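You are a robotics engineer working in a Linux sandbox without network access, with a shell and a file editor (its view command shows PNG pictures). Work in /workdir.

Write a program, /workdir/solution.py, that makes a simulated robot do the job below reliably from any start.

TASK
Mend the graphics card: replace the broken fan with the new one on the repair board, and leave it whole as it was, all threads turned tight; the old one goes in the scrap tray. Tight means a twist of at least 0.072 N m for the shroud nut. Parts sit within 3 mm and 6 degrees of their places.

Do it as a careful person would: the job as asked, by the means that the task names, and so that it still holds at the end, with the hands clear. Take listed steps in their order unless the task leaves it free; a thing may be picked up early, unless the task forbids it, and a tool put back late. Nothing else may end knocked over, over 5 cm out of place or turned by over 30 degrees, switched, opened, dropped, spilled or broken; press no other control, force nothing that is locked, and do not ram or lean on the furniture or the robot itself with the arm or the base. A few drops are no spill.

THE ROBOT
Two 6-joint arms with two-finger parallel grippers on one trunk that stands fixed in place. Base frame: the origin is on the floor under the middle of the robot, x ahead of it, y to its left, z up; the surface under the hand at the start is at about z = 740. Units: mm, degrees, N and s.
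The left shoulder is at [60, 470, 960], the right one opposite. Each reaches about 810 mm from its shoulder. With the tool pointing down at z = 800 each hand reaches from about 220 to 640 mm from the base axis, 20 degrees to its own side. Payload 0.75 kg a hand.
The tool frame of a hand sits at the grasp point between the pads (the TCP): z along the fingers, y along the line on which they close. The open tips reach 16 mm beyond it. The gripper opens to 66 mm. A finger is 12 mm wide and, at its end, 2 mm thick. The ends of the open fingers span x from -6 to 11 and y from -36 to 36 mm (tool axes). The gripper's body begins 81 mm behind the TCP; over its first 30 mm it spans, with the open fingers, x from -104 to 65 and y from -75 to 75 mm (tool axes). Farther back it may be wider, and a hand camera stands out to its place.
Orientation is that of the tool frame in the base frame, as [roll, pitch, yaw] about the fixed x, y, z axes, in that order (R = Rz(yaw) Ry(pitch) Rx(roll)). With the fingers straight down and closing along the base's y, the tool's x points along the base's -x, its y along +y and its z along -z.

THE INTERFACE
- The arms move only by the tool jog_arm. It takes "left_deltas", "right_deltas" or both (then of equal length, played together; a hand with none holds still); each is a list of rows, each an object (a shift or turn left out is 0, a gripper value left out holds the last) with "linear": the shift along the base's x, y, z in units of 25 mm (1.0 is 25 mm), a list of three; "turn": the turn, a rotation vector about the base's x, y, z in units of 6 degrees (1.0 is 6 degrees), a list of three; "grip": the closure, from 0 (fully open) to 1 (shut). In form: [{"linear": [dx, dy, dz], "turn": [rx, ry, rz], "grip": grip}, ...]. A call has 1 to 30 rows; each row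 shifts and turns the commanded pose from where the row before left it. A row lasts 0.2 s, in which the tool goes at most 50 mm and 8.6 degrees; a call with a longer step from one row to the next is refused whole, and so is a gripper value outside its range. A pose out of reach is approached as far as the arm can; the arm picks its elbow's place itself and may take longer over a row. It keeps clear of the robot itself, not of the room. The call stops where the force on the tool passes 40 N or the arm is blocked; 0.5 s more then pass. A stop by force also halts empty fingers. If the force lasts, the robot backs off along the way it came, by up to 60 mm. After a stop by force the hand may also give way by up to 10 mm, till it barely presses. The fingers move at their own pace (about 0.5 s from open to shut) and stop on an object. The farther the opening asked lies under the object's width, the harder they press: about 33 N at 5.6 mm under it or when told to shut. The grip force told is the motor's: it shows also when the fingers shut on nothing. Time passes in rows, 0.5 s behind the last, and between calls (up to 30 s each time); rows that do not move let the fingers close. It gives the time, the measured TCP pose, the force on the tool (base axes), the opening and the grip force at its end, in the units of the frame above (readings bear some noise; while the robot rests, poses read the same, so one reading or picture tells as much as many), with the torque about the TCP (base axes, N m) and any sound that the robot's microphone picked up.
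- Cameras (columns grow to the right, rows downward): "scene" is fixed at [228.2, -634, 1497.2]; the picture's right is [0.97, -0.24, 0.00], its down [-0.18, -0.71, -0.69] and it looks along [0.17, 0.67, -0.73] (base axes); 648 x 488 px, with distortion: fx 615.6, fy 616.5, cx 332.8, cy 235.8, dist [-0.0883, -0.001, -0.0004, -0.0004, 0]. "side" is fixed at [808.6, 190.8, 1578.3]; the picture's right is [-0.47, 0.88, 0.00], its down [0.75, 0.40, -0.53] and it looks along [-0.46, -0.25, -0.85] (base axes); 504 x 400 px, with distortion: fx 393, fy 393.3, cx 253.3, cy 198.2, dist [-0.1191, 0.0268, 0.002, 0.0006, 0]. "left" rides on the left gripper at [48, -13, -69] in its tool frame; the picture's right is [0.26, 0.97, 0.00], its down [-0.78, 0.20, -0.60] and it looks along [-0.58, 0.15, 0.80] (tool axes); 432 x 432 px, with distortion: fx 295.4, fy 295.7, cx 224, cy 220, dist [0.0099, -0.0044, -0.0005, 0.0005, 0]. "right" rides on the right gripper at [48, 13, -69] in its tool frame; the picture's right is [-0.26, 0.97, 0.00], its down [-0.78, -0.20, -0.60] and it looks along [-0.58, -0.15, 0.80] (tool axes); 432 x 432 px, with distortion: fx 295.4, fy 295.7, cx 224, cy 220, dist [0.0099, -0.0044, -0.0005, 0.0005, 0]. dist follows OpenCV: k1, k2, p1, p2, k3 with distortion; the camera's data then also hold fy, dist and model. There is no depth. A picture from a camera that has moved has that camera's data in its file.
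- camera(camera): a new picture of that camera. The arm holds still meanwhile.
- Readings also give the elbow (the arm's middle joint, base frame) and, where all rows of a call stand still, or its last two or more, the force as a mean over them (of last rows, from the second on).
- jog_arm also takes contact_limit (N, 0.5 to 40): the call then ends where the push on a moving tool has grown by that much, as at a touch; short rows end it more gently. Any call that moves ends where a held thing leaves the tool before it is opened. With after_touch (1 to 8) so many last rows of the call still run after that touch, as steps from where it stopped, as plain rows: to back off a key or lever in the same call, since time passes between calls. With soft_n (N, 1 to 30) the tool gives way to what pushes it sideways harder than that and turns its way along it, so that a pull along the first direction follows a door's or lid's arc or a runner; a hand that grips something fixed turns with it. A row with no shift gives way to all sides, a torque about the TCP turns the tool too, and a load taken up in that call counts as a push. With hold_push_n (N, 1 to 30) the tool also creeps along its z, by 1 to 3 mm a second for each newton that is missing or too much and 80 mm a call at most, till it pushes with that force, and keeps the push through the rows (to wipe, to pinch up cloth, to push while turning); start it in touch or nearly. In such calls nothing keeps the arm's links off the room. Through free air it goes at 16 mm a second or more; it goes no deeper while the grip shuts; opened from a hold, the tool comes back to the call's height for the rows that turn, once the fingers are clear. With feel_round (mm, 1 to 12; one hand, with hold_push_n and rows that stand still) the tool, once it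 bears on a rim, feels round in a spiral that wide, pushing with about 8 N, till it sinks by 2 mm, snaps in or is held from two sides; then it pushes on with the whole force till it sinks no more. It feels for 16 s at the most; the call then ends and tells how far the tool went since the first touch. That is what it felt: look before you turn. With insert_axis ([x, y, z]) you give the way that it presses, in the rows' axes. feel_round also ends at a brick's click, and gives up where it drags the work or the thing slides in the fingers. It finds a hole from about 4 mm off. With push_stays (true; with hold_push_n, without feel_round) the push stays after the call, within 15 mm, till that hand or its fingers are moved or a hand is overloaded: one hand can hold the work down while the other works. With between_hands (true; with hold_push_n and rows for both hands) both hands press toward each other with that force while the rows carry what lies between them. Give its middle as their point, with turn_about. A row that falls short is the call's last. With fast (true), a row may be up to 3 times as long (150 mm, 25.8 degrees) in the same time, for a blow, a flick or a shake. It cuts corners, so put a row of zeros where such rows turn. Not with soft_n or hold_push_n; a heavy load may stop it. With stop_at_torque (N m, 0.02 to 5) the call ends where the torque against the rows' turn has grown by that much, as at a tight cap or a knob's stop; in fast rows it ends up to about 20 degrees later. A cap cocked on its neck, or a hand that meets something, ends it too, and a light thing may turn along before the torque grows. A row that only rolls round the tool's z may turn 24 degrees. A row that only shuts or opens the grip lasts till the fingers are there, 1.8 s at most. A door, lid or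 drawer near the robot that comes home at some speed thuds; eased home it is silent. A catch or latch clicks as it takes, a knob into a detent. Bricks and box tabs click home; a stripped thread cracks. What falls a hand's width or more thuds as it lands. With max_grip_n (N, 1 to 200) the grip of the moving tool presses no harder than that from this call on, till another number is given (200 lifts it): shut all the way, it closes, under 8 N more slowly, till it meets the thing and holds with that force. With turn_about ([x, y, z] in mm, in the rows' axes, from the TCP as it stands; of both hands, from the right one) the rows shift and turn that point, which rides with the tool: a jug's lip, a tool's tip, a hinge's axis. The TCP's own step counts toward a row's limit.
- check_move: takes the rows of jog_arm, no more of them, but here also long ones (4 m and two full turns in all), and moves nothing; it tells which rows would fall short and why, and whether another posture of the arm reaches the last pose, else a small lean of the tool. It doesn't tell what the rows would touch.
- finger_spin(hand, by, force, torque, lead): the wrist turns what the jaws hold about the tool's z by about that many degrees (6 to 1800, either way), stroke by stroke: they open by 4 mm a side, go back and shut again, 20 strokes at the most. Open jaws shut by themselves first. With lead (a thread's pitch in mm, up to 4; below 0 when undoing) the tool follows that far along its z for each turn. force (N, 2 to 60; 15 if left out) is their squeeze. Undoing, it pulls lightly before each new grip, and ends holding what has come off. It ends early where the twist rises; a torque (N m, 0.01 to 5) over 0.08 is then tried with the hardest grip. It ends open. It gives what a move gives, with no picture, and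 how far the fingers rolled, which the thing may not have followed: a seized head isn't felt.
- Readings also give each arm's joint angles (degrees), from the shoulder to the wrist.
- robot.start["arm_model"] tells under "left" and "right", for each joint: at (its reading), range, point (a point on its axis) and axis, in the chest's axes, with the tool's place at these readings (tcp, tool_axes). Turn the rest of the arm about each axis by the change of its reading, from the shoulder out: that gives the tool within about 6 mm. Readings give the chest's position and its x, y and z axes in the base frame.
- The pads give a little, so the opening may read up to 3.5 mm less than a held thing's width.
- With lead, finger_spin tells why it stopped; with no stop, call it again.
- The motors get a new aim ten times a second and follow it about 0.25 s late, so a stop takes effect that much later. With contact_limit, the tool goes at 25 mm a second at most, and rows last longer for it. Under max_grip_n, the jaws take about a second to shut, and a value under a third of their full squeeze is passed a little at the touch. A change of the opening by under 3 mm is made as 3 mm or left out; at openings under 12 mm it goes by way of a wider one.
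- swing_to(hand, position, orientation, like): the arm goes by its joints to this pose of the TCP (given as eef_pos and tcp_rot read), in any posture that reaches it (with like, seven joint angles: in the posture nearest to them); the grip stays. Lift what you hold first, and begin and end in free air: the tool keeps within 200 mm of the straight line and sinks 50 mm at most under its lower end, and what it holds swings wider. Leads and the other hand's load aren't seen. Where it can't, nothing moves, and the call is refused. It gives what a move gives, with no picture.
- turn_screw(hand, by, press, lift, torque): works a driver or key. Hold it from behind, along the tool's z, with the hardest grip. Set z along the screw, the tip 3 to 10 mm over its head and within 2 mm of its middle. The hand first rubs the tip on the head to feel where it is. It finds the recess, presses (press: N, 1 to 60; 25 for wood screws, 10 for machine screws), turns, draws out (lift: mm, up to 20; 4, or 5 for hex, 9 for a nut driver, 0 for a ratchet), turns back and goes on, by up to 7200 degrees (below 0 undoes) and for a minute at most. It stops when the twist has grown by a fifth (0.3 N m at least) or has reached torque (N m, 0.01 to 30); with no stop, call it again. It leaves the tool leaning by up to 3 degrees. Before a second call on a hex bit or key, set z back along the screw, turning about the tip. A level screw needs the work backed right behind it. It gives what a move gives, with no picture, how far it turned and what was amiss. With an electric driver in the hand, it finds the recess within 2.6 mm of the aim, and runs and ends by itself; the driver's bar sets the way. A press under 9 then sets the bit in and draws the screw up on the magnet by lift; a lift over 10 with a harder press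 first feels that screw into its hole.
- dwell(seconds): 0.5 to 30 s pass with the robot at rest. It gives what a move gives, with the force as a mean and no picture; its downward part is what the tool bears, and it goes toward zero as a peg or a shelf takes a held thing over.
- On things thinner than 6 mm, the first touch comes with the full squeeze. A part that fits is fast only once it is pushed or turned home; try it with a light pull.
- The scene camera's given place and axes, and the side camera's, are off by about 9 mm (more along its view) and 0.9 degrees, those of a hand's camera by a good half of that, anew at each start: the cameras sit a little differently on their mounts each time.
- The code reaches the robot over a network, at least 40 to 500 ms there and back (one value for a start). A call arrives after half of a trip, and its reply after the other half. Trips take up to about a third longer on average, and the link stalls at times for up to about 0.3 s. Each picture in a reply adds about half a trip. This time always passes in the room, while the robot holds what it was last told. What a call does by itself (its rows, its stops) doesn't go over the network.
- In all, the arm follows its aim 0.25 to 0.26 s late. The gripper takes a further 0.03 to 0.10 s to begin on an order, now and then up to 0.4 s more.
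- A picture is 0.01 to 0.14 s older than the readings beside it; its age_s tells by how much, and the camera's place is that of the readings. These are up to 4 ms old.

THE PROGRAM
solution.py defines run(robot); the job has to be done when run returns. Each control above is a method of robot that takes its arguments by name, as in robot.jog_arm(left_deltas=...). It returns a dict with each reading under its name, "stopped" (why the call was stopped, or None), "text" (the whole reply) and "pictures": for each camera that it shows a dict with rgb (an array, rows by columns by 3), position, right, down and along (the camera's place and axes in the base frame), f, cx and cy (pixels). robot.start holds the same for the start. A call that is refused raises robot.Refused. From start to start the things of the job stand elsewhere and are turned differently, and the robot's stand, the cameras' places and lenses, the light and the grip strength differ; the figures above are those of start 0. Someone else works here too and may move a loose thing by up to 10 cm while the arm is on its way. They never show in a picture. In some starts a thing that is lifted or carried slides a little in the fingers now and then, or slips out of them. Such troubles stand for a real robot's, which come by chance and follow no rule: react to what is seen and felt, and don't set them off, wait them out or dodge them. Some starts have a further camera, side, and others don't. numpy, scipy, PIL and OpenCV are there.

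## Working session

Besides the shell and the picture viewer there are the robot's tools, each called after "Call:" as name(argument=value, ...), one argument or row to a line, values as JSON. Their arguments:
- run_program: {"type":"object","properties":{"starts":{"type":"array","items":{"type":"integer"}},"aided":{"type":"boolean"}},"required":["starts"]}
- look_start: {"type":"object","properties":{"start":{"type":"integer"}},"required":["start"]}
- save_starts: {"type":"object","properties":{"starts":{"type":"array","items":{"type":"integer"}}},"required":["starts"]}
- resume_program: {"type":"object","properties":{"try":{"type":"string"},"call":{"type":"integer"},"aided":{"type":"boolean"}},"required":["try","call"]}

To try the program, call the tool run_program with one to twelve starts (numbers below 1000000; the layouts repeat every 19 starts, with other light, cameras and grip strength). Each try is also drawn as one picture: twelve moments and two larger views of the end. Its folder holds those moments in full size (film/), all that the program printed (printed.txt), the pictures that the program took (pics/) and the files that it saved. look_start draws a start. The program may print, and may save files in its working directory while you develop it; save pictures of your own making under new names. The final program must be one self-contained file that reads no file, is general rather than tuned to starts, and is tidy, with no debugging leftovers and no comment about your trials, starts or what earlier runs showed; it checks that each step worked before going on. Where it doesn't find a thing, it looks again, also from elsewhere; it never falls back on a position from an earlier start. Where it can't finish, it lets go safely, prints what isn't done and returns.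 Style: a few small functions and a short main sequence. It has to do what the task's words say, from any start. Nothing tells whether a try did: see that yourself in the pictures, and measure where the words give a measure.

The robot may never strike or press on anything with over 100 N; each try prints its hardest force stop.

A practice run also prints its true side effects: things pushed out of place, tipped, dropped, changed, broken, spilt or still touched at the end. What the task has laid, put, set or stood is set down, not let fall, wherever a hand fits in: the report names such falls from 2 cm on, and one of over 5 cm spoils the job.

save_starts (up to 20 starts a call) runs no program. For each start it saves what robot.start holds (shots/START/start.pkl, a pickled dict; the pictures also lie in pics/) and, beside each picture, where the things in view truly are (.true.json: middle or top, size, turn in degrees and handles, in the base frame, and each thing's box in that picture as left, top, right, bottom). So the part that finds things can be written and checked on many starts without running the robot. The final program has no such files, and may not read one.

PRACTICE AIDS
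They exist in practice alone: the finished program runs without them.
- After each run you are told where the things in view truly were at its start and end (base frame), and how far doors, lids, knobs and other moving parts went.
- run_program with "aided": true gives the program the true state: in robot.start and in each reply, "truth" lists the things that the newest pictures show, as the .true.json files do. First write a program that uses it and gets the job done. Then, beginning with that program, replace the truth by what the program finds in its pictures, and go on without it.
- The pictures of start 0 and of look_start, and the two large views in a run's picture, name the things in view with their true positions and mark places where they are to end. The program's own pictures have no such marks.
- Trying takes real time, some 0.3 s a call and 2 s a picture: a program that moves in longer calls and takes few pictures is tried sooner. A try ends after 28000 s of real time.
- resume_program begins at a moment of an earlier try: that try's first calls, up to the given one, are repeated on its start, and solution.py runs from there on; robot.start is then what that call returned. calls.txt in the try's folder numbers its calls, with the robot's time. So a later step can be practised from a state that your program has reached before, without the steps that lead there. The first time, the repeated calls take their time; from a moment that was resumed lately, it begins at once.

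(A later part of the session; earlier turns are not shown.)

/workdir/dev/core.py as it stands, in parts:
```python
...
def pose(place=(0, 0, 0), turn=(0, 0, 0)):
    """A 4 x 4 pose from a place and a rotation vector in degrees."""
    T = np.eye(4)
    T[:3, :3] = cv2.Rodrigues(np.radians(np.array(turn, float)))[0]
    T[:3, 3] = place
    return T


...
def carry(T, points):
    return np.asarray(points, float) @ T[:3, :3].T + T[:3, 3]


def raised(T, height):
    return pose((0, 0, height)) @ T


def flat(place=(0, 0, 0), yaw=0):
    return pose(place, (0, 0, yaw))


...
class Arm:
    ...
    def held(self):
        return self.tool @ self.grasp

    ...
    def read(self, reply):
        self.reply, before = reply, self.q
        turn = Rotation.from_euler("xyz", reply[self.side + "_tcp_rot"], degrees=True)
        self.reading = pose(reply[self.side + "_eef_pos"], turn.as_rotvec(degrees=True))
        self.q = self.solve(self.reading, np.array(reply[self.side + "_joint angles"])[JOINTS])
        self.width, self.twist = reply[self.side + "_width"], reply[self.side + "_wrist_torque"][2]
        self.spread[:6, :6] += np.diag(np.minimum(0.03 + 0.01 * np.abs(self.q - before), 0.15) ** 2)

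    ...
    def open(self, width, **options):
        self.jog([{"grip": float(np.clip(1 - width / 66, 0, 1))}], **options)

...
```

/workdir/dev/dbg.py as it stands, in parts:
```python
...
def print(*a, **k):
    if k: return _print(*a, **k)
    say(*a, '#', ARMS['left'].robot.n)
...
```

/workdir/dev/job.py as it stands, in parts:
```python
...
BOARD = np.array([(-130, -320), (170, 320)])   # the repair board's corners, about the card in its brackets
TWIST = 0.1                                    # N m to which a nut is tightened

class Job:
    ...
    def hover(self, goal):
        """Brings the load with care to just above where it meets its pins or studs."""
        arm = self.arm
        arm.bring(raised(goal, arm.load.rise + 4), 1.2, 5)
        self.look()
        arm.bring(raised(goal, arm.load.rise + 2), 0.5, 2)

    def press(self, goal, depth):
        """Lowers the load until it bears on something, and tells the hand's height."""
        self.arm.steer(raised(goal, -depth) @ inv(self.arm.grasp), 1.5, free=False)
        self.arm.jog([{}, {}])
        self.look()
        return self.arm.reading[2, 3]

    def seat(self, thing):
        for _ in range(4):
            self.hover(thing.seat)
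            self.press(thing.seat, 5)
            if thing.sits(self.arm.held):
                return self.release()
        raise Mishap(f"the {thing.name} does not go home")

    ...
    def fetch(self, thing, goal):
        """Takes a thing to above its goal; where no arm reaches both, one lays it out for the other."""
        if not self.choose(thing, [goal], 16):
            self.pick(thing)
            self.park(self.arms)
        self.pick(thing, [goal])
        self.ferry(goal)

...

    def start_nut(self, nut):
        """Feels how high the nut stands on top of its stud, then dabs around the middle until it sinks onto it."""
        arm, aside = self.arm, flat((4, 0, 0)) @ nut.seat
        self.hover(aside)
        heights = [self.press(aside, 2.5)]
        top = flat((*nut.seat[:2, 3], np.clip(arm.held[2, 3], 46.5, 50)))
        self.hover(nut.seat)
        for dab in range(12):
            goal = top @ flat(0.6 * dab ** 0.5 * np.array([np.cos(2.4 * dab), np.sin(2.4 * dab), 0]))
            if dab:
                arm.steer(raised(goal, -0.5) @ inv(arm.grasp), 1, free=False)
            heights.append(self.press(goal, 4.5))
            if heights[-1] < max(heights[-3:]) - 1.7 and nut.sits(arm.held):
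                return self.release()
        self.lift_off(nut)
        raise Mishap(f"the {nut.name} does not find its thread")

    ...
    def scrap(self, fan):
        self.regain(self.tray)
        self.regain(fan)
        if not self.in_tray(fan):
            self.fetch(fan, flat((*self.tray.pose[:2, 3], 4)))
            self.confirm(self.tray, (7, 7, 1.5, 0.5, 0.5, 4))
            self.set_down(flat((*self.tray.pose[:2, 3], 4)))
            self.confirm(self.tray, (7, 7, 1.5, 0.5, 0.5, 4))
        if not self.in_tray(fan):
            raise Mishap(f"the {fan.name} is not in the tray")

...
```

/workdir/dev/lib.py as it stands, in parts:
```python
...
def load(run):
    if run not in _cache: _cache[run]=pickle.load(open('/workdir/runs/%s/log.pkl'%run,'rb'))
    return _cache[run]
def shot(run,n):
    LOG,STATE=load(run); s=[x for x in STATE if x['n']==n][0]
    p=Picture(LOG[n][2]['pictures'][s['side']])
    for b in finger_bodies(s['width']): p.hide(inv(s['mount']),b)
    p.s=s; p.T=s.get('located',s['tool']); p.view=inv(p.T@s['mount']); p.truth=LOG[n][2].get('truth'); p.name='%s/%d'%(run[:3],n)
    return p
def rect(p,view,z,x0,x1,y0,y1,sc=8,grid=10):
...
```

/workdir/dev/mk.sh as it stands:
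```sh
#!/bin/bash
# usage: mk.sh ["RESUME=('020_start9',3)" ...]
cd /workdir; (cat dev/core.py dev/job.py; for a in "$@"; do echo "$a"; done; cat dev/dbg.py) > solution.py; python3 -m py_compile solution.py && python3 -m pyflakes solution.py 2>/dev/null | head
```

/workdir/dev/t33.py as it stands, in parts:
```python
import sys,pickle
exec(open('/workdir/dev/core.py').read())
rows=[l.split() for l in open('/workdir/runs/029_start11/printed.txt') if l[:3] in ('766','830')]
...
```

View /workdir/a.png

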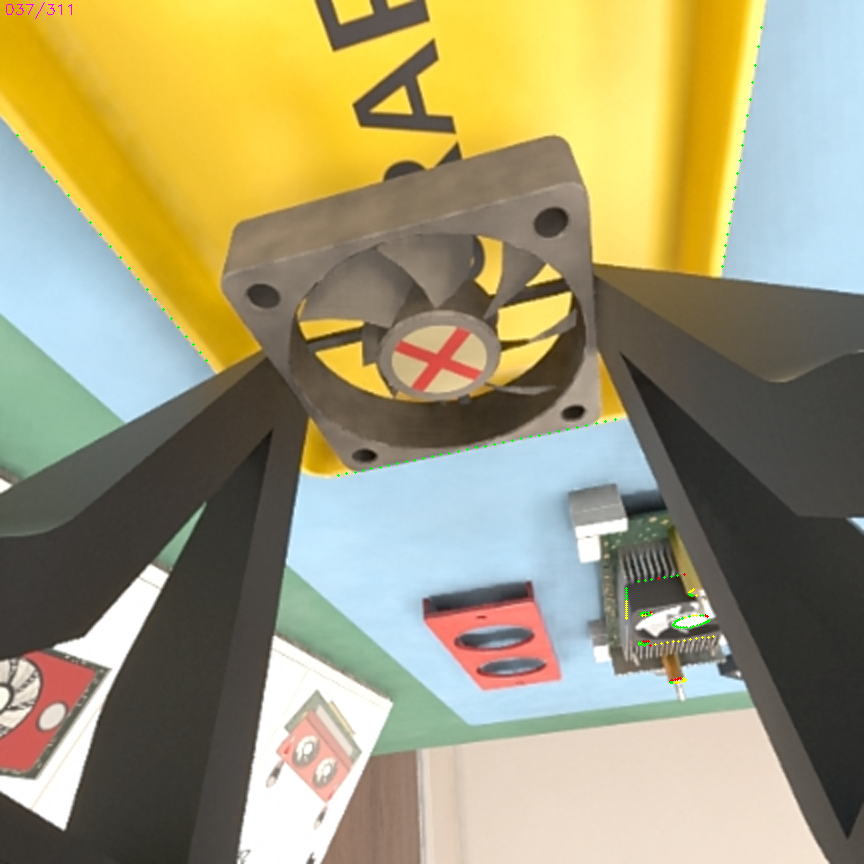

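```bash
cd /workdir; python3 - <<'E'
c=open('dev/core.py').read(); j=open('dev/job.py').read()
def rep(s,a,b):
    assert s.count(a)==1,(s.count(a),a); return s.replace(a,b)
j=rep(j,'''            self.fetch(fan, flat((*self.tray.pose[:2, 3], 4)))
''','''            x, y = self.tray.pose[:2, 3]
            self.fetch(fan, flat((x, y + 15 * np.sign(y), 4)))   # from here the fan does not hide the far rim
''')
a=j.index('    def start_nut'); b=j.index('        for dab in range(12)')
j=j[:a]+'''    def start_nut(self, nut):
        """Dabs a nut around the top of its stud until it sinks onto the thread.

        It is first pressed on off the middle. The height that it then seems to have tells by how
        much the camera misjudges its distance, and so its place.
        """
        arm, aside = self.arm, flat((4, 0, 0)) @ nut.seat
        self.hover(aside)
        heights = [self.press(aside, 2.5)]
        sight = carry(arm.held, (0, 0, 15)) - (arm.tool @ arm.mount)[:3, 3]
        error = sight / sight[2] * np.clip(arm.held[2, 3] - STUD_TOP, -4, 2)
        top = flat(error + (*nut.seat[:2, 3], STUD_TOP))
        self.hover(raised(top, -2))
'''+j[b:]
j=rep(j,'''TWIST = 0.1 ''','''STUD_TOP = 48.3                                # the studs' height over the board
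TWIST = 0.1 ''')
open('dev/core.py','w').write(c); open('dev/job.py','w').write(j)
E
grep -n "new fan" runs/037_start202/log.txt | cut -c1-150 | head -20; cat shots/*/pics/*scene*.true.json 2>/dev/null | head -c 100; ls shots | head -3; ls start0 start0/pics
```

```text
23:  refit new fan # 47 0.95 by [0.09 0.24 1.6  0.15 0.05 0.85] at [-61.76 231.1    1.6 ] [(330, 203, 754, 46, 0), (393, -59, 780, -90, 0)]
24:  refit new fan # 49 0.86 by [ 0.08 -0.47 -0.55 -0.54 -0.36  0.05] at [-62.04 230.71   1.05] [(330, 203, 754, 46, 0), (393, -59, 780, -90, 0)]
130:STEP 6 install new fan # 287 t 379.8 cpu 25
131:  choose new fan 16 ('left', 0, 0, 0, 'cramped', 0)
132:  choose new fan 32 ('left', 0, 0, 0, 'cramped', 0)
134:  refit new fan # 291 0.87 by [-0.1   0.32  0.12  0.41 -0.09 -0.01] at [-61.88 231.02   1.16] [(330, 203, 754, 46, 0), (393, -59, 780, -90, 0)]
136:  refit new fan # 293 0.85 by [-0.26 -0.01 -0.73  0.22  0.19  0.19] at [-62.07 231.18   0.43] [(330, 203, 754, 46, 0), (393, -59, 780, -90, 0)]
138:  refit new fan # 297 0.83 by [-0.07  0.12 -0.09 -0.04  0.18 -0.05] at [-62.04 231.32   0.33] [(330, 203, 754, 46, 0), (393, -59, 780, -90, 0)]
139:  held  new fan # 299 0.83 by [ 0.01 -0.35 -0.14 -0.18  0.16 -0.31] [(329, 204, 754, 46, 0), (393, -59, 780, -90, 0)]
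140:  held  new fan # 304 0.89 by [ 0.02 -0.11 -0.16 -0.1  -0.03 -0.03] [(328, 204, 787, 46, 0), (393, -59, 780, -90, 0)]
142:  held  new fan # 308 0.78 by [-0.04  0.03  0.01  0.03  0.18 -0.  ] [(392, 4, 817, 90, 0), (393, -59, 780, -90, 0)]
144:  held  new fan # 310 0.72 by [-0.02 -0.03  0.06 -0.23  0.01 -0.01] [(393, 4, 789, 90, 0), (393, -59, 780, -90, 0)]
147:  held  new fan # 318 0.68 by [-0.06  0.01  0.29 -0.23  0.32 -0.16] [(392, 3, 780, 90, 0), (393, -59, 780, -90, 0)]
150:  refit new fan # 323 0.74 by [ 0.03  0.14  0.15  0.06 -0.1   0.08] at [-0.28 31.26 26.26] [(393, 3, 780, 90, 0), (393, -59, 780, -90, 0)]
{"time_s": 0.0, "things": [{"name": "fan shroud", "centre": [443.0, -28.0, 783.0], "size": [156.0, 50
1
10
start0:
pics

start0/pics:
000_left.json
000_left.png
000_right.json
000_right.png
000_scene.json
000_scene.png
000_side.json
000_side.png
```

```bash
cd /workdir; python3 - <<'E'
exec(open('/workdir/dev/lib.py').read())
LOG,STATE=load('037_start202')
ims=[]
for n,z,box in ((293,12,(-100,-24,193,269)),(297,12,(-100,-24,193,269)),(323,38,(-38,38,-7,69)),(289+2,38,(-38,38,-69,7))):
    p=shot('037_start202',n); ims.append(rect(p,p.view,z,*box,sc=6,grid=0))
p=shot('037_start202',323); ims[3]=rect(p,p.view,38,-38,38,-69,7,sc=6,grid=0)
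cv2.imwrite('a.png',np.vstack([np.hstack(ims[:2]),np.hstack(ims[2:])])[:,:,::-1])
E
python3 -c "
import json,glob
f=sorted(glob.glob('/workdir/shots/1/pics/*scene*.true.json'))[0]
for t in json.load(open(f))['things']: print(t)
print([k for k in json.load(open(f))])"
```

```text
{'name': 'fan shroud', 'centre': [393.0, -28.0, 783.0], 'size': [156.0, 58.0, 13.0], 'yaw': -90.0, 'tilt': 0, 'foot_top_z': [776.0, 789.0], 'box': [253, 244, 321, 314]}
{'name': 'fan', 'centre': [314.0, 160.0, 754.0], 'size': [50.0, 50.0, 12.0], 'yaw': 169.0, 'tilt': 0, 'foot_top_z': [748.0, 760.0], 'box': [194, 227, 224, 251]}
{'name': 'fan', 'centre': [393.0, -59.0, 780.0], 'size': [50.0, 50.0, 12.0], 'yaw': -90.0, 'tilt': 0, 'foot_top_z': [774.0, 786.0], 'box': [278, 278, 307, 296]}
{'name': 'shroud nut', 'centre': [393.0, 41.0, 799.0], 'size': [16.0, 16.0, 20.0], 'yaw': -90.0, 'tilt': 0, 'foot_top_z': [789.0, 809.0], 'box': [266, 238, 275, 252]}
{'name': 'shroud nut', 'centre': [393.0, -97.0, 799.0], 'size': [16.0, 16.0, 20.0], 'yaw': -90.0, 'tilt': 0, 'foot_top_z': [789.0, 809.0], 'box': [295, 287, 307, 304]}
{'name': 'broken fan', 'centre': [393.0, 3.0, 780.0], 'size': [50.0, 50.0, 12.0], 'yaw': -90.0, 'tilt': 0, 'foot_top_z': [774.0, 786.0], 'box': [265, 256, 293, 271]}
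{'name': 'scrap tray', 'top': [453.0, -263.0, 752.0], 'size': [120.0, 100.0], 'yaw': -90.0}
{'name': 'graphics card', 'centre': [389.0, -27.0, 777.0], 'size': [170.0, 72.0, 39.0], 'yaw': -90.0, 'tilt': 0, 'foot_top_z': [758.0, 797.0], 'box': [250, 254, 323, 325]}
{'name': 'repair board', 'centre': [413.0, -28.0, 752.0], 'size': [640.0, 300.0, 24.0], 'yaw': -90.0, 'tilt': 0, 'foot_top_z': [740.0, 764.0], 'box': [168, 181, 485, 484]}
{'name': 'scrap tray', 'centre': [453.0, -263.0, 760.0], 'size': [130.0, 110.0, 25.0], 'yaw': -90.0, 'tilt': 0, 'foot_top_z': [748.0, 773.0], 'box': [333, 332, 445, 430]}
{'name': 'graphics card leaflet', 'centre': [756.0, 48.0, 873.0], 'size': [420.0, 193.0, 265.0], 'yaw': -90.0, 'tilt': 0, 'foot_top_z': [740.0, 1005.0], 'box': [357, 52, 579, 305]}
['time_s', 'things']
```

View /workdir/a.png

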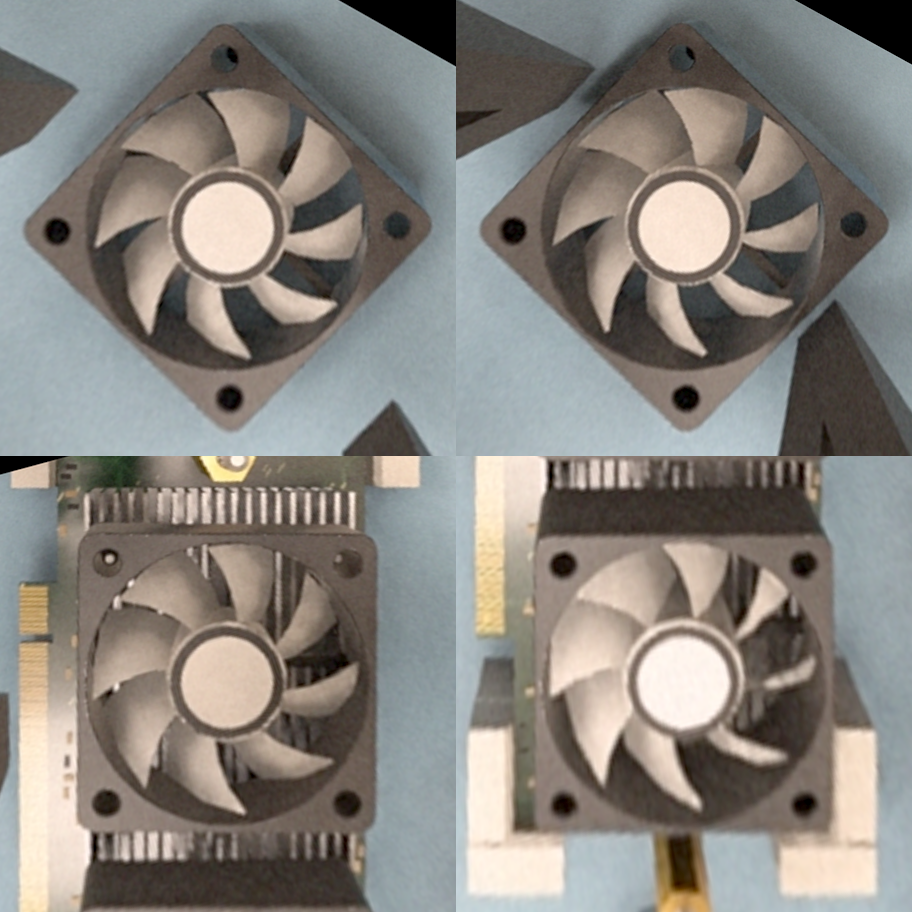

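View /workdir/runs/037_start202/film.png

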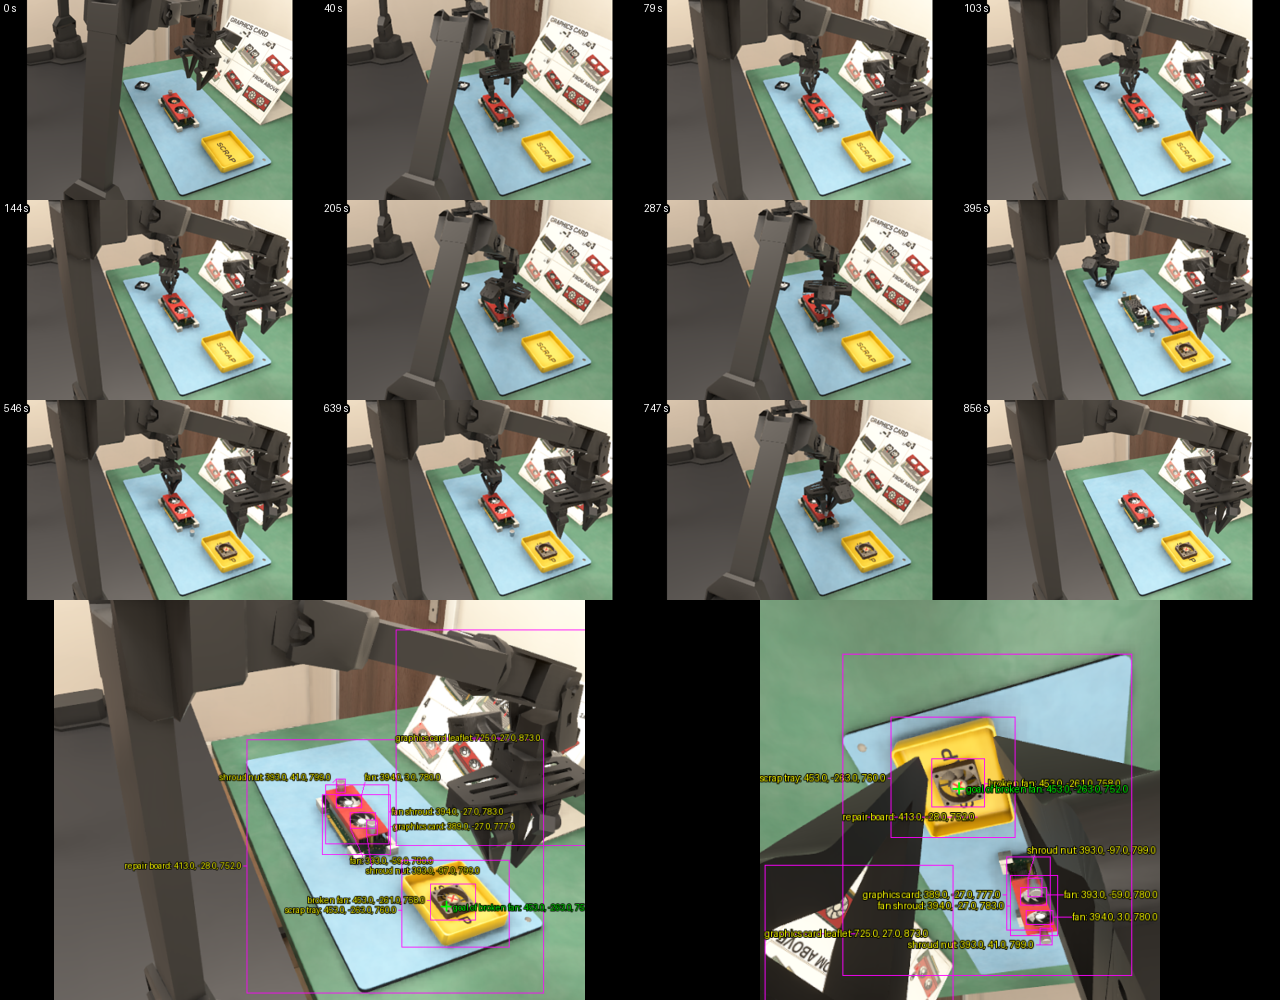

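```bash
cd /workdir; dev/mk.sh
```

```text
(no output)
```

Call:
run_program(
  starts=[206,212,213,214,215,216,217,218,219,220,221,222],
  aided=true,
)

```text
start 206: the program ran to its end; ended at 960 s after 627 calls; force stops 0; side effects: none; picture: runs/038_start206/film.png
truly, at the start (base frame, mm): fan shroud middle [393.0, -28.0, 783.0], turned -90.0 degrees; fan middle [324.0, 187.0, 754.0], turned -175.0 degrees; fan middle [393.0, -59.0, 780.0], turned -90.0 degrees; shroud nut middle [393.0, 41.0, 799.0], turned -90.0 degrees; shroud nut middle [393.0, -97.0, 799.0], turned -90.0 degrees; broken fan middle [393.0, 3.0, 780.0], turned -90.0 degrees; scrap tray top [453.0, -263.0, 752.0], turned -90.0 degrees; scrap tray middle [453.0, -263.0, 760.0], turned -90.0 degrees; graphics card middle [389.0, -27.0, 777.0], turned -90.0 degrees; repair board middle [413.0, -28.0, 752.0], turned -90.0 degrees
truly, at the end (base frame, mm): fan shroud middle [394.0, -27.0, 783.0], turned -90.0 degrees; fan middle [394.0, 3.0, 780.0], turned 180.0 degrees; fan middle [393.0, -58.0, 780.0], turned -90.0 degrees; shroud nut middle [393.0, 41.0, 799.0], turned -177.0 degrees; shroud nut middle [393.0, -97.0, 799.0], turned -115.0 degrees; broken fan middle [455.0, -261.0, 758.0], turned -90.0 degrees; scrap tray top [453.0, -263.0, 752.0], turned -90.0 degrees; scrap tray middle [453.0, -263.0, 760.0], turned -90.0 degrees; graphics card middle [389.0, -27.0, 777.0], turned -90.0 degrees; repair board middle [413.0, -28.0, 752.0], turned -90.0 degrees; yellow plug middle [563.0, -727.0, 745.0], turned -90.0 degrees
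the right arm was held up # 340

start 212: the program ran to its end; ended at 1114 s after 634 calls; force stops 0; side effects: none; picture: runs/038_start212/film.png
truly, at the start (base frame, mm): fan shroud middle [443.0, -28.0, 783.0], turned -90.0 degrees; fan middle [371.0, 229.0, 754.0], turned -86.0 degrees; fan middle [443.0, -59.0, 780.0], turned -90.0 degrees; shroud nut middle [443.0, 41.0, 799.0], turned -90.0 degrees; shroud nut middle [443.0, -97.0, 799.0], turned -90.0 degrees; broken fan middle [443.0, 3.0, 780.0], turned -90.0 degrees; scrap tray top [503.0, -263.0, 752.0], turned -90.0 degrees; scrap tray middle [503.0, -263.0, 760.0], turned -90.0 degrees; graphics card middle [439.0, -27.0, 777.0], turned -90.0 degrees; repair board middle [463.0, -28.0, 752.0], turned -90.0 degrees
truly, at the end (base frame, mm): fan shroud middle [443.0, -27.0, 783.0], turned -90.0 degrees; fan middle [443.0, 2.0, 780.0], turned -90.0 degrees; fan middle [443.0, -59.0, 780.0], turned -90.0 degrees; shroud nut middle [443.0, 41.0, 799.0], turned 166.0 degrees; shroud nut middle [443.0, -97.0, 799.0], turned -107.0 degrees; broken fan middle [508.0, -257.0, 758.0], turned -90.0 degrees; scrap tray top [503.0, -263.0, 752.0], turned -90.0 degrees; scrap tray middle [503.0, -263.0, 760.0], turned -90.0 degrees; graphics card middle [439.0, -27.0, 777.0], turned -90.0 degrees; repair board middle [463.0, -28.0, 752.0], turned -90.0 degrees; yellow plug middle [612.0, -727.0, 745.0], turned -90.0 degrees

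start 213: the program ran to its end; ended at 944 s after 675 calls; force stops 0; side effects: none; picture: runs/038_start213/film.png
truly, at the start (base frame, mm): fan shroud middle [393.0, 72.0, 783.0], turned -90.0 degrees; fan middle [391.0, 295.0, 754.0], turned 53.0 degrees; fan middle [393.0, 41.0, 780.0], turned -90.0 degrees; shroud nut middle [393.0, 141.0, 799.0], turned -90.0 degrees; shroud nut middle [393.0, 3.0, 799.0], turned -90.0 degrees; broken fan middle [393.0, 103.0, 780.0], turned -90.0 degrees; scrap tray top [453.0, -163.0, 752.0], turned -90.0 degrees; scrap tray middle [453.0, -163.0, 760.0], turned -90.0 degrees; graphics card middle [389.0, 73.0, 777.0], turned -90.0 degrees; repair board middle [413.0, 72.0, 752.0], turned -90.0 degrees; graphics card leaflet middle [729.0, -24.0, 873.0], turned -79.0 degrees
truly, at the end (base frame, mm): fan shroud middle [393.0, 72.0, 783.0], turned -90.0 degrees; fan middle [393.0, 103.0, 780.0], turned 90.0 degrees; fan middle [392.0, 42.0, 780.0], turned -90.0 degrees; shroud nut middle [393.0, 142.0, 799.0], turned 157.0 degrees; shroud nut middle [393.0, 4.0, 799.0], turned 157.0 degrees; broken fan middle [455.0, -162.0, 758.0], turned -89.0 degrees; scrap tray top [453.0, -163.0, 752.0], turned -90.0 degrees; scrap tray middle [453.0, -163.0, 760.0], turned -90.0 degrees; graphics card middle [389.0, 74.0, 777.0], turned -90.0 degrees; repair board middle [413.0, 72.0, 752.0], turned -90.0 degrees; graphics card leaflet middle [729.0, -24.0, 873.0], turned -79.0 degrees; yellow plug middle [562.0, -627.0, 745.0], turned -90.0 degrees

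start 214: the program ran to its end; ended at 1085 s after 610 calls; force stops 0; side effects: none; picture: runs/038_start214/film.png
truly, at the start (base frame, mm): fan shroud middle [393.0, 22.0, 783.0], turned -90.0 degrees; fan middle [391.0, 253.0, 754.0], turned 130.0 degrees; fan middle [393.0, -9.0, 780.0], turned -90.0 degrees; shroud nut middle [393.0, 91.0, 799.0], turned -90.0 degrees; shroud nut middle [393.0, -47.0, 799.0], turned -90.0 degrees; broken fan middle [393.0, 53.0, 780.0], turned -90.0 degrees; scrap tray top [453.0, -213.0, 752.0], turned -90.0 degrees; graphics card middle [389.0, 23.0, 777.0], turned -90.0 degrees; repair board middle [413.0, 22.0, 752.0], turned -90.0 degrees; scrap tray middle [453.0, -213.0, 760.0], turned -90.0 degrees
truly, at the end (base frame, mm): fan shroud middle [393.0, 22.0, 783.0], turned -90.0 degrees; fan middle [394.0, 52.0, 780.0], turned 90.0 degrees; fan middle [393.0, -9.0, 780.0], turned -90.0 degrees; shroud nut middle [393.0, 91.0, 799.0], turned 166.0 degrees; shroud nut middle [393.0, -47.0, 799.0], turned -112.0 degrees; broken fan middle [454.0, -211.0, 758.0], turned -90.0 degrees; scrap tray top [453.0, -213.0, 752.0], turned -90.0 degrees; scrap tray middle [453.0, -213.0, 760.0], turned -90.0 degrees; graphics card middle [389.0, 23.0, 777.0], turned -90.0 degrees; repair board middle [413.0, 22.0, 752.0], turned -90.0 degrees; yellow plug middle [562.0, -677.0, 745.0], turned -90.0 degrees

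start 215: the program ran to its end; ended at 1148 s after 634 calls; force stops 0; side effects: none; picture: runs/038_start215/film.png
truly, at the start (base frame, mm): fan shroud middle [393.0, -78.0, 783.0], turned -90.0 degrees; fan middle [419.0, 149.0, 754.0], turned 145.0 degrees; fan middle [393.0, -109.0, 780.0], turned -90.0 degrees; shroud nut middle [393.0, -9.0, 799.0], turned -90.0 degrees; shroud nut middle [393.0, -147.0, 799.0], turned -90.0 degrees; broken fan middle [393.0, -47.0, 780.0], turned -90.0 degrees; scrap tray top [453.0, -313.0, 752.0], turned -90.0 degrees; scrap tray middle [453.0, -313.0, 760.0], turned -90.0 degrees; graphics card middle [389.0, -77.0, 777.0], turned -90.0 degrees; repair board middle [413.0, -78.0, 752.0], turned -90.0 degrees
truly, at the end (base frame, mm): fan shroud middle [393.0, -78.0, 783.0], turned -89.0 degrees; fan middle [393.0, -48.0, 780.0], turned 180.0 degrees; fan middle [393.0, -109.0, 780.0], turned -90.0 degrees; shroud nut middle [393.0, -10.0, 799.0], turned -112.0 degrees; shroud nut middle [393.0, -148.0, 799.0], turned -116.0 degrees; broken fan middle [456.0, -313.0, 758.0], turned -90.0 degrees; scrap tray top [453.0, -313.0, 752.0], turned -90.0 degrees; scrap tray middle [453.0, -313.0, 760.0], turned -90.0 degrees; graphics card middle [389.0, -78.0, 777.0], turned -90.0 degrees; repair board middle [413.0, -78.0, 752.0], turned -90.0 degrees; graphics card leaflet middle [730.0, 15.0, 873.0], turned -104.0 degrees; yellow plug middle [562.0, -777.0, 745.0], turned -90.0 degrees

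start 216: the program ran to its end; ended at 1123 s after 645 calls; force stops 0; side effects: none; picture: runs/038_start216/film.png
truly, at the start (base frame, mm): fan shroud middle [393.0, 72.0, 783.0], turned -90.0 degrees; fan middle [348.0, 295.0, 754.0], turned -71.0 degrees; fan middle [393.0, 41.0, 780.0], turned -90.0 degrees; shroud nut middle [393.0, 141.0, 799.0], turned -90.0 degrees; shroud nut middle [393.0, 3.0, 799.0], turned -90.0 degrees; broken fan middle [393.0, 103.0, 780.0], turned -90.0 degrees; scrap tray top [453.0, -163.0, 752.0], turned -90.0 degrees; scrap tray middle [453.0, -163.0, 760.0], turned -90.0 degrees; graphics card middle [389.0, 73.0, 777.0], turned -90.0 degrees; repair board middle [413.0, 72.0, 752.0], turned -90.0 degrees; graphics card leaflet middle [723.0, 119.0, 873.0], turned -78.0 degrees
truly, at the end (base frame, mm): fan shroud middle [393.0, 73.0, 783.0], turned -90.0 degrees; fan middle [392.0, 104.0, 780.0], turned -90.0 degrees; fan middle [392.0, 41.0, 780.0], turned -90.0 degrees; shroud nut middle [393.0, 142.0, 799.0], turned 164.0 degrees; shroud nut middle [393.0, 4.0, 799.0], turned -169.0 degrees; broken fan middle [454.0, -162.0, 758.0], turned -90.0 degrees; scrap tray top [453.0, -163.0, 752.0], turned -90.0 degrees; scrap tray middle [453.0, -163.0, 760.0], turned -90.0 degrees; graphics card middle [389.0, 74.0, 777.0], turned -90.0 degrees; repair board middle [413.0, 72.0, 752.0], turned -90.0 degrees

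start 217: the program ran to its end; ended at 954 s after 619 calls; force stops 0; side effects: none; picture: runs/038_start217/film.png
truly, at the start (base frame, mm): fan shroud middle [343.0, -128.0, 783.0], turned -90.0 degrees; fan middle [292.0, 160.0, 754.0], turned -15.0 degrees; fan middle [343.0, -159.0, 780.0], turned -90.0 degrees; shroud nut middle [343.0, -59.0, 799.0], turned -90.0 degrees; shroud nut middle [343.0, -197.0, 799.0], turned -90.0 degrees; broken fan middle [343.0, -97.0, 780.0], turned -90.0 degrees; scrap tray top [403.0, -363.0, 752.0], turned -90.0 degrees; scrap tray middle [403.0, -363.0, 760.0], turned -90.0 degrees; graphics card middle [339.0, -127.0, 777.0], turned -90.0 degrees; repair board middle [363.0, -128.0, 752.0], turned -90.0 degrees; graphics card leaflet middle [683.0, -17.0, 873.0], turned -90.0 degrees
truly, at the end (base frame, mm): fan shroud middle [344.0, -129.0, 783.0], turned -90.0 degrees; fan middle [343.0, -98.0, 780.0], turned 0.0 degrees; fan middle [343.0, -160.0, 780.0], turned -90.0 degrees; shroud nut middle [343.0, -59.0, 799.0], turned -113.0 degrees; shroud nut middle [343.0, -197.0, 799.0], turned -104.0 degrees; broken fan middle [403.0, -363.0, 758.0], turned -91.0 degrees; scrap tray top [403.0, -363.0, 752.0], turned -90.0 degrees; scrap tray middle [403.0, -363.0, 760.0], turned -90.0 degrees; graphics card middle [339.0, -127.0, 777.0], turned -90.0 degrees; repair board middle [363.0, -128.0, 752.0], turned -90.0 degrees; graphics card leaflet middle [683.0, -17.0, 873.0], turned -90.0 degrees; yellow plug middle [512.0, -827.0, 745.0], turned -90.0 degrees

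start 218: the program ran to its end; ended at 959 s after 633 calls; force stops 0; side effects: none; picture: runs/038_start218/film.png
truly, at the start (base frame, mm): fan shroud middle [343.0, 22.0, 783.0], turned -90.0 degrees; fan middle [365.0, 238.0, 754.0], turned -73.0 degrees; fan middle [343.0, -9.0, 780.0], turned -90.0 degrees; shroud nut middle [343.0, 91.0, 799.0], turned -90.0 degrees; shroud nut middle [343.0, -47.0, 799.0], turned -90.0 degrees; broken fan middle [343.0, 53.0, 780.0], turned -90.0 degrees; scrap tray top [403.0, -213.0, 752.0], turned -90.0 degrees; graphics card middle [339.0, 23.0, 777.0], turned -90.0 degrees; repair board middle [363.0, 22.0, 752.0], turned -90.0 degrees; scrap tray middle [403.0, -213.0, 760.0], turned -90.0 degrees
truly, at the end (base frame, mm): fan shroud middle [344.0, 23.0, 783.0], turned -90.0 degrees; fan middle [344.0, 52.0, 780.0], turned -90.0 degrees; fan middle [343.0, -9.0, 780.0], turned -90.0 degrees; shroud nut middle [343.0, 91.0, 799.0], turned 165.0 degrees; shroud nut middle [343.0, -47.0, 799.0], turned -110.0 degrees; broken fan middle [403.0, -211.0, 758.0], turned -89.0 degrees; scrap tray top [403.0, -213.0, 752.0], turned -90.0 degrees; scrap tray middle [403.0, -213.0, 760.0], turned -90.0 degrees; graphics card middle [339.0, 23.0, 777.0], turned -90.0 degrees; repair board middle [363.0, 22.0, 752.0], turned -90.0 degrees; yellow plug middle [512.0, -677.0, 745.0], turned -90.0 degrees

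start 219: the program ran to its end; ended at 963 s after 601 calls; force stops 0; side effects: none; picture: runs/038_start219/film.png
truly, at the start (base frame, mm): fan shroud middle [393.0, 22.0, 783.0], turned -90.0 degrees; fan middle [453.0, 255.0, 754.0], turned -89.0 degrees; fan middle [393.0, -9.0, 780.0], turned -90.0 degrees; shroud nut middle [393.0, 91.0, 799.0], turned -90.0 degrees; shroud nut middle [393.0, -47.0, 799.0], turned -90.0 degrees; broken fan middle [393.0, 53.0, 780.0], turned -90.0 degrees; scrap tray top [453.0, -213.0, 752.0], turned -90.0 degrees; scrap tray middle [453.0, -213.0, 760.0], turned -90.0 degrees; graphics card middle [389.0, 23.0, 777.0], turned -90.0 degrees; repair board middle [413.0, 22.0, 752.0], turned -90.0 degrees
truly, at the end (base frame, mm): fan shroud middle [393.0, 22.0, 783.0], turned -90.0 degrees; fan middle [393.0, 53.0, 780.0], turned -90.0 degrees; fan middle [393.0, -9.0, 780.0], turned -90.0 degrees; shroud nut middle [393.0, 91.0, 799.0], turned 163.0 degrees; shroud nut middle [393.0, -47.0, 799.0], turned -126.0 degrees; broken fan middle [455.0, -212.0, 758.0], turned -90.0 degrees; scrap tray top [453.0, -213.0, 752.0], turned -90.0 degrees; scrap tray middle [453.0, -213.0, 760.0], turned -90.0 degrees; graphics card middle [389.0, 23.0, 777.0], turned -90.0 degrees; repair board middle [413.0, 22.0, 752.0], turned -90.0 degrees; yellow plug middle [562.0, -677.0, 745.0], turned -90.0 degrees; graphics card leaflet middle [739.0, -71.0, 873.0], turned -90.0 degrees

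start 220: the program ran to its end; ended at 890 s after 604 calls; force stops 0; side effects: none; picture: runs/038_start220/film.png
truly, at the start (base frame, mm): fan shroud middle [293.0, -28.0, 783.0], turned -90.0 degrees; fan middle [336.0, 174.0, 754.0], turned -84.0 degrees; fan middle [293.0, -59.0, 780.0], turned -90.0 degrees; shroud nut middle [293.0, 41.0, 799.0], turned -90.0 degrees; shroud nut middle [293.0, -97.0, 799.0], turned -90.0 degrees; broken fan middle [293.0, 3.0, 780.0], turned -90.0 degrees; scrap tray top [353.0, -263.0, 752.0], turned -90.0 degrees; graphics card middle [289.0, -27.0, 777.0], turned -90.0 degrees; repair board middle [313.0, -28.0, 752.0], turned -90.0 degrees; scrap tray middle [353.0, -263.0, 760.0], turned -90.0 degrees; graphics card leaflet middle [613.0, -99.0, 873.0], turned -85.0 degrees
truly, at the end (base frame, mm): fan shroud middle [293.0, -27.0, 783.0], turned -90.0 degrees; fan middle [293.0, 3.0, 780.0], turned -90.0 degrees; fan middle [293.0, -59.0, 780.0], turned -90.0 degrees; shroud nut middle [293.0, 41.0, 799.0], turned -176.0 degrees; shroud nut middle [293.0, -97.0, 799.0], turned -125.0 degrees; broken fan middle [353.0, -262.0, 758.0], turned -90.0 degrees; scrap tray top [353.0, -263.0, 752.0], turned -90.0 degrees; scrap tray middle [353.0, -263.0, 760.0], turned -90.0 degrees; graphics card middle [289.0, -27.0, 777.0], turned -90.0 degrees; repair board middle [313.0, -28.0, 752.0], turned -90.0 degrees; graphics card leaflet middle [613.0, -99.0, 873.0], turned -85.0 degrees; yellow plug middle [463.0, -727.0, 745.0], turned -90.0 degrees

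start 221: the program ran to its end; ended at 916 s after 643 calls; force stops 0; side effects: none; picture: runs/038_start221/film.png
truly, at the start (base frame, mm): fan shroud middle [393.0, -28.0, 783.0], turned -90.0 degrees; fan middle [330.0, 203.0, 754.0], turned 46.0 degrees; fan middle [393.0, -59.0, 780.0], turned -90.0 degrees; shroud nut middle [393.0, 41.0, 799.0], turned -90.0 degrees; shroud nut middle [393.0, -97.0, 799.0], turned -90.0 degrees; broken fan middle [393.0, 3.0, 780.0], turned -90.0 degrees; scrap tray top [453.0, -263.0, 752.0], turned -90.0 degrees; graphics card middle [389.0, -27.0, 777.0], turned -90.0 degrees; repair board middle [413.0, -28.0, 752.0], turned -90.0 degrees; scrap tray middle [453.0, -263.0, 760.0], turned -90.0 degrees; graphics card leaflet middle [725.0, 27.0, 873.0], turned -86.0 degrees
truly, at the end (base frame, mm): fan shroud middle [393.0, -27.0, 783.0], turned -90.0 degrees; fan middle [393.0, 4.0, 780.0], turned 90.0 degrees; fan middle [394.0, -59.0, 780.0], turned -90.0 degrees; shroud nut middle [393.0, 41.0, 799.0], turned 154.0 degrees; shroud nut middle [393.0, -97.0, 799.0], turned -109.0 degrees; broken fan middle [454.0, -261.0, 758.0], turned -90.0 degrees; scrap tray top [453.0, -262.0, 752.0], turned -90.0 degrees; scrap tray middle [453.0, -262.0, 760.0], turned -90.0 degrees; graphics card middle [389.0, -27.0, 777.0], turned -90.0 degrees; repair board middle [413.0, -28.0, 752.0], turned -90.0 degrees; yellow plug middle [562.0, -727.0, 745.0], turned -90.0 degrees; graphics card leaflet middle [725.0, 27.0, 873.0], turned -86.0 degrees

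start 222: the program ran to its end; ended at 990 s after 699 calls; force stops 0; side effects: none; picture: runs/038_start222/film.png
truly, at the start (base frame, mm): fan shroud middle [393.0, -78.0, 783.0], turned -90.0 degrees; fan middle [460.0, 139.0, 754.0], turned 105.0 degrees; fan middle [393.0, -109.0, 780.0], turned -90.0 degrees; shroud nut middle [393.0, -9.0, 799.0], turned -90.0 degrees; shroud nut middle [393.0, -147.0, 799.0], turned -90.0 degrees; broken fan middle [393.0, -47.0, 780.0], turned -90.0 degrees; scrap tray top [453.0, -313.0, 752.0], turned -90.0 degrees; graphics card middle [389.0, -77.0, 777.0], turned -90.0 degrees; repair board middle [413.0, -78.0, 752.0], turned -90.0 degrees; scrap tray middle [453.0, -313.0, 760.0], turned -90.0 degrees
truly, at the end (base frame, mm): fan shroud middle [392.0, -79.0, 783.0], turned -90.0 degrees; fan middle [393.0, -48.0, 780.0], turned 90.0 degrees; fan middle [392.0, -110.0, 780.0], turned -90.0 degrees; shroud nut middle [392.0, -9.0, 799.0], turned -114.0 degrees; shroud nut middle [392.0, -147.0, 799.0], turned -48.0 degrees; broken fan middle [453.0, -313.0, 758.0], turned -90.0 degrees; scrap tray top [453.0, -313.0, 752.0], turned -90.0 degrees; scrap tray middle [453.0, -313.0, 760.0], turned -90.0 degrees; graphics card middle [388.0, -77.0, 777.0], turned -90.0 degrees; repair board middle [413.0, -78.0, 752.0], turned -90.0 degrees; yellow plug middle [563.0, -777.0, 745.0], turned -90.0 degrees
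the right nut is not where it was # 509
```

```bash
cd /workdir; cp dev/core.py dev/core_v8.py; cp dev/job.py dev/job_v8.py; cp solution.py dev/fallback_038.py; grep -B14 -A22 "HELD" runs/038_start206/log.txt | grep -v toppled | cut -c1-210; python3 dev/t42.py 038_start206 328 345 | cut -c1-200
```

```text
  locate left # 319 True 141 0.66 1 jump [-0.09 -0.25  0.32 -0.07  0.03  0.03]
  locate left # 323 True 275 0.70 1 jump [ 0.43  0.08  0.13  0.06 -0.02  0.  ]
  refit new fan # 323 0.76 by [-0.03  0.01 -0.27  0.11  0.17  0.2 ] at [ 0.47 30.21 25.75] [(394, 3, 780, 180, 0), (394, -59, 780, -90, 0)]
STEP 7 install shroud # 325 t 460.1 cpu 28
  choose shroud 16 ('right', 0, 0, 0, 'cramped', np.int64(0))
  choose shroud 32 ('right', 0, 0, 0, 'cramped', np.int64(0))
  locate right # 330 True 168 0.88 1 jump [-0.57  1.09 -1.88 -0.14  0.1   0.27]
  refit shroud # 330 1.00 by [ 0.26 -0.59 -0.55 -0.1  -0.06  0.04] at [-91.18   4.14  -1.12] [(302, -23, 754, -90, 0)]
  locate right # 332 True 54 0.93 1 jump [ 0.21 -0.36  0.22  0.04  0.   -0.06]
  refit shroud # 332 1.00 by [-0.12 -0.23  0.41  0.02  0.05 -0.06] at [-91.3    3.91  -0.71] [(302, -23, 754, -90, 0)]
  locate right # 336 False 19 1.00 1 jump [0. 0. 0. 0. 0. 0.]
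  refit shroud # 336 1.00 by [0.02 0.19 0.16 0.06 0.17 0.03] at [-91.29   4.1   -0.55] [(302, -23, 754, -90, 0)]
  held  shroud # 338 1.00 by [ 0.03  0.05 -0.03 -0.02  0.21 -0.07] [(302, -23, 755, -90, 0)]
  # 340 jog_arm {} ['stopped in row 7 (right hand): the held thing left the tool; the commanded pose is now the measured one']
  HELD [-91.66   7.39  58.4 ] (3, 6) [-3.13 -2.61 -3.9 ]
the right arm was held up # 340
rolled right # 344 tool [-89.95   7.16  96.33] roll -25.9 w 18.7 z 843.4 F [-0.1, -0.4, -4.9] 0.01 [(387, 102, 758, -164, 0), (393, -152, 758, -105, 0)]
  refit shroud # 347 1.00 by [ 0.24 -0.66 -1.21  0.05 -0.26 -0.08] at [-89.76   6.34  -1.21] [(302, -22, 754, -90, 0)]
  refit shroud # 347 0.51 by [ 0.31  2.23 -1.45 -0.3  -0.03 -0.12] at [-89.69  68.23  -1.45] [(302, -22, 754, -90, 0)]
  refit shroud # 347 0.77 by [ 0.14 -1.8  -1.09 -0.12 -0.08  0.44] at [-89.88 -55.8   -1.09] [(302, -22, 754, -90, 0)]
  refit shroud # 347 0.65 by [ 0.14 -1.28 -1.13 -0.12  0.15  0.41] at [-89.87 -24.29  -1.13] [(302, -22, 754, -90, 0)]
  refit shroud # 347 0.45 by [ 3.14 -3.34 -1.15 -0.16  0.07 -0.1 ] at [-87.86 -11.34  26.85] [(302, -22, 754, -90, 0)]
  refit shroud # 347 0.49 by [-1.27 -2.56  3.9   2.11 -0.05  0.06] at [-19.29  -4.54  31.9 ] [(302, -22, 754, -90, 0)]
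  refit shroud # 349 1.00 by [-0.94 -0.96  0.49 -0.07  0.04  0.07] at [-90.7    5.38  -0.73] [(302, -22, 754, -90, 0)]
  choose shroud 16 ('right', 0, 0, 0, 'cramped', np.int64(0))
  choose shroud 32 ('right', 0, 0, 0, 'cramped', np.int64(0))
  locate right # 352 True 172 0.86 1 jump [-0.01  0.48 -0.46 -0.05  0.    0.11]
  refit shroud # 352 1.00 by [-0.16  0.43 -0.48  0.    0.08  0.09] at [-90.86   5.81  -1.22] [(302, -22, 754, -90, 0)]
  locate right # 355 True 48 0.96 1 jump [ 0.12 -0.08  0.22  0.04 -0.   -0.03]
  refit shroud # 355 1.00 by [ 0.02 -0.27  0.18  0.02  0.16 -0.  ] at [-90.85   5.54  -1.04] [(302, -22, 754, -90, 0)]
  locate right # 359 False 20 1.00 1 jump [0. 0. 0. 0. 0. 0.]
  refit shroud # 359 0.98 by [-0.15  0.37  0.03  0.05  0.17 -0.04] at [-90.99   5.91  -1.01] [(302, -22, 754, -90, 0)]
  held  shroud # 361 1.00 by [ 0.03 -0.19  0.12  0.09 -0.03 -0.03] [(304, -22, 755, -90, 0)]
  held  shroud # 364 1.00 by [ 0.   -0.08  0.09 -0.06  0.02  0.02] [(305, -19, 796, -90, 0)]
  locate right # 364 True 36 0.71 1 jump [ 0.13 -0.1  -0.11 -0.04  0.02  0.01]
  held  shroud # 370 1.00 by [-0.01  0.05 -0.07  0.04  0.03 -0.02] [(395, -29, 823, -90, 0)]
  locate right # 370 True 105 0.64 1 jump [-0.35  0.79  0.49  0.03  0.    0.13]
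328 r 11 [-114.2  361.5 -114.7] [ 0.3  0.5 -0.1] -> [299.6 -21.6 837.7] [-179.5, -2.0, -90.6] F [-3.7, -9.3, 1.1] [0.11, -0.14, 0.05] w 65.9 []
329 r 2 [ 6.8  3.1 19.2] [ 1.9 -1.4  0.1] -> [305.5 -19.6 841.8] [-179.1, -1.5, -90.6] F [0.5, 1.4, -5.2] [0.12, -0.11, 0.0] w 65.9 []
330    PIC nut [387.0, 102.0, 758.0] 0 -164.0 [('fan s', [302.0, -23.0, 754.0], 0, -90.0), ('graph', [390.0, -27.0, 777.0], 0, -90.0)]
331 r 7 [ -3.5  -6.5 -71. ] [-1.8  0.9 -0.2] -> [305.7 -21.1 789.7] [-178.8, -1.5, -90.7] F [0.1, 1.5, 2.4] [-0.16, 0.16, -0.07] w 65.9 []
332    PIC nut [387.0, 102.0, 758.0] 0 -164.0 [('fan s', [302.0, -23.0, 754.0], 0, -90.0), ('graph', [390.0, -27.0, 777.0], 0, -90.0)]
333 r 6 [ -1.7   0.5 -24.5] [0.3 0.2 0.1] -> [304.4 -22.6 765.2] [-178.8, -1.1, -90.8] F [0.4, 0.9, 3.0] [-0.26, 0.03, 0.06] w 65.9 []
334 r 2 [1.1 3.8 2.6] [ 0.3  0.  -0. ] -> [304.1 -22.4 764.4] [-178.9, -1.1, -90.8] F [-3.9, -7.4, 2.4] [0.08, -0.12, 0.04] w 65.9 []
335 r 2 [-0.   0.6  0.4] [-0.   0.1  0. ] -> [304.5 -21.3 765.1] [-178.9, -1.0, -90.8] F [-4.2, -7.6, 2.4] [0.08, -0.13, 0.02] w 65.9 []
336    PIC nut [387.0, 102.0, 758.0] 0 -164.0 [('fan s', [302.0, -23.0, 754.0], 0, -90.0), ('graph', [390.0, -27.0, 777.0], 0, -90.0)]
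337 r 1 [0. 0. 0.] [0. 0. 0.] -> [303.7 -21.1 765. ] [-179.2, -1.0, -90.9] F [-5.6, -9.1, 1.8] [0.14, -0.18, 0.06] w 57.3 []
338    PIC nut [387.0, 102.0, 758.0] 0 -164.0 [('fan s', [302.0, -23.0, 755.0], 0, -90.0), ('graph', [390.0, -27.0, 777.0], 0, -90.0)]
339 r 4 [ 3.2  3.5 23.5] [ 1.5 -0.8 -0.3] -> [303.9 -20.8 772.7] [-179.3, -1.2, -90.9] F [1.7, 4.1, -5.2] [0.01, 0.05, -0.05] w 57.3 []
340 r 7 [-0.   0.1 34. ] [ 0.1 -0.7 -0. ] -> [307.  -18.3 809.3] [-178.5, -0.7, -91.3] F [3.2, 6.1, 0.9] [-0.17, 0.13, -0.01] w 4.7 []
341 r 1 [0. 0. 0.] [0. 0. 0.] -> [306.6 -19.1 809.2] [-178.5, -0.9, -91.3] F [0.6, -0.3, -0.2] [0.1, 0.02, -0.03] w 18.7 []
342 r 5 [ 0.7  1.  43. ] [ 0.8 -0.5 -0.1] -> [305.7 -21.4 839. ] [-178.8, -1.5, -91.4] F [1.4, 0.8, -4.9] [0.19, -0.18, -0.01] w 18.7 []
343 r 0 [0. 0. 0.] [0. 0. 0.] -> [305.8 -21.3 843.4] [-178.9, -1.9, -91.4] F [-0.4, -0.1, -4.2] [0.18, -0.19, 0.03] w 18.7 []
344 r 1 [0. 0. 0.] [-0.  -0.   0.3] -> [305.8 -21.3 843.4] [-178.9, -1.9, -91.4] F [-0.1, -0.4, -4.9] [0.14, -0.16, 0.01] w 18.7 []
345 r 1 [0. 0. 0.] [0. 0. 0.] -> [305.6 -21.2 843.4] [-179.0, -1.9, -91.2] F [1.2, 3.0, -4.4] [0.11, -0.16, -0.02] w 65.9 []
```

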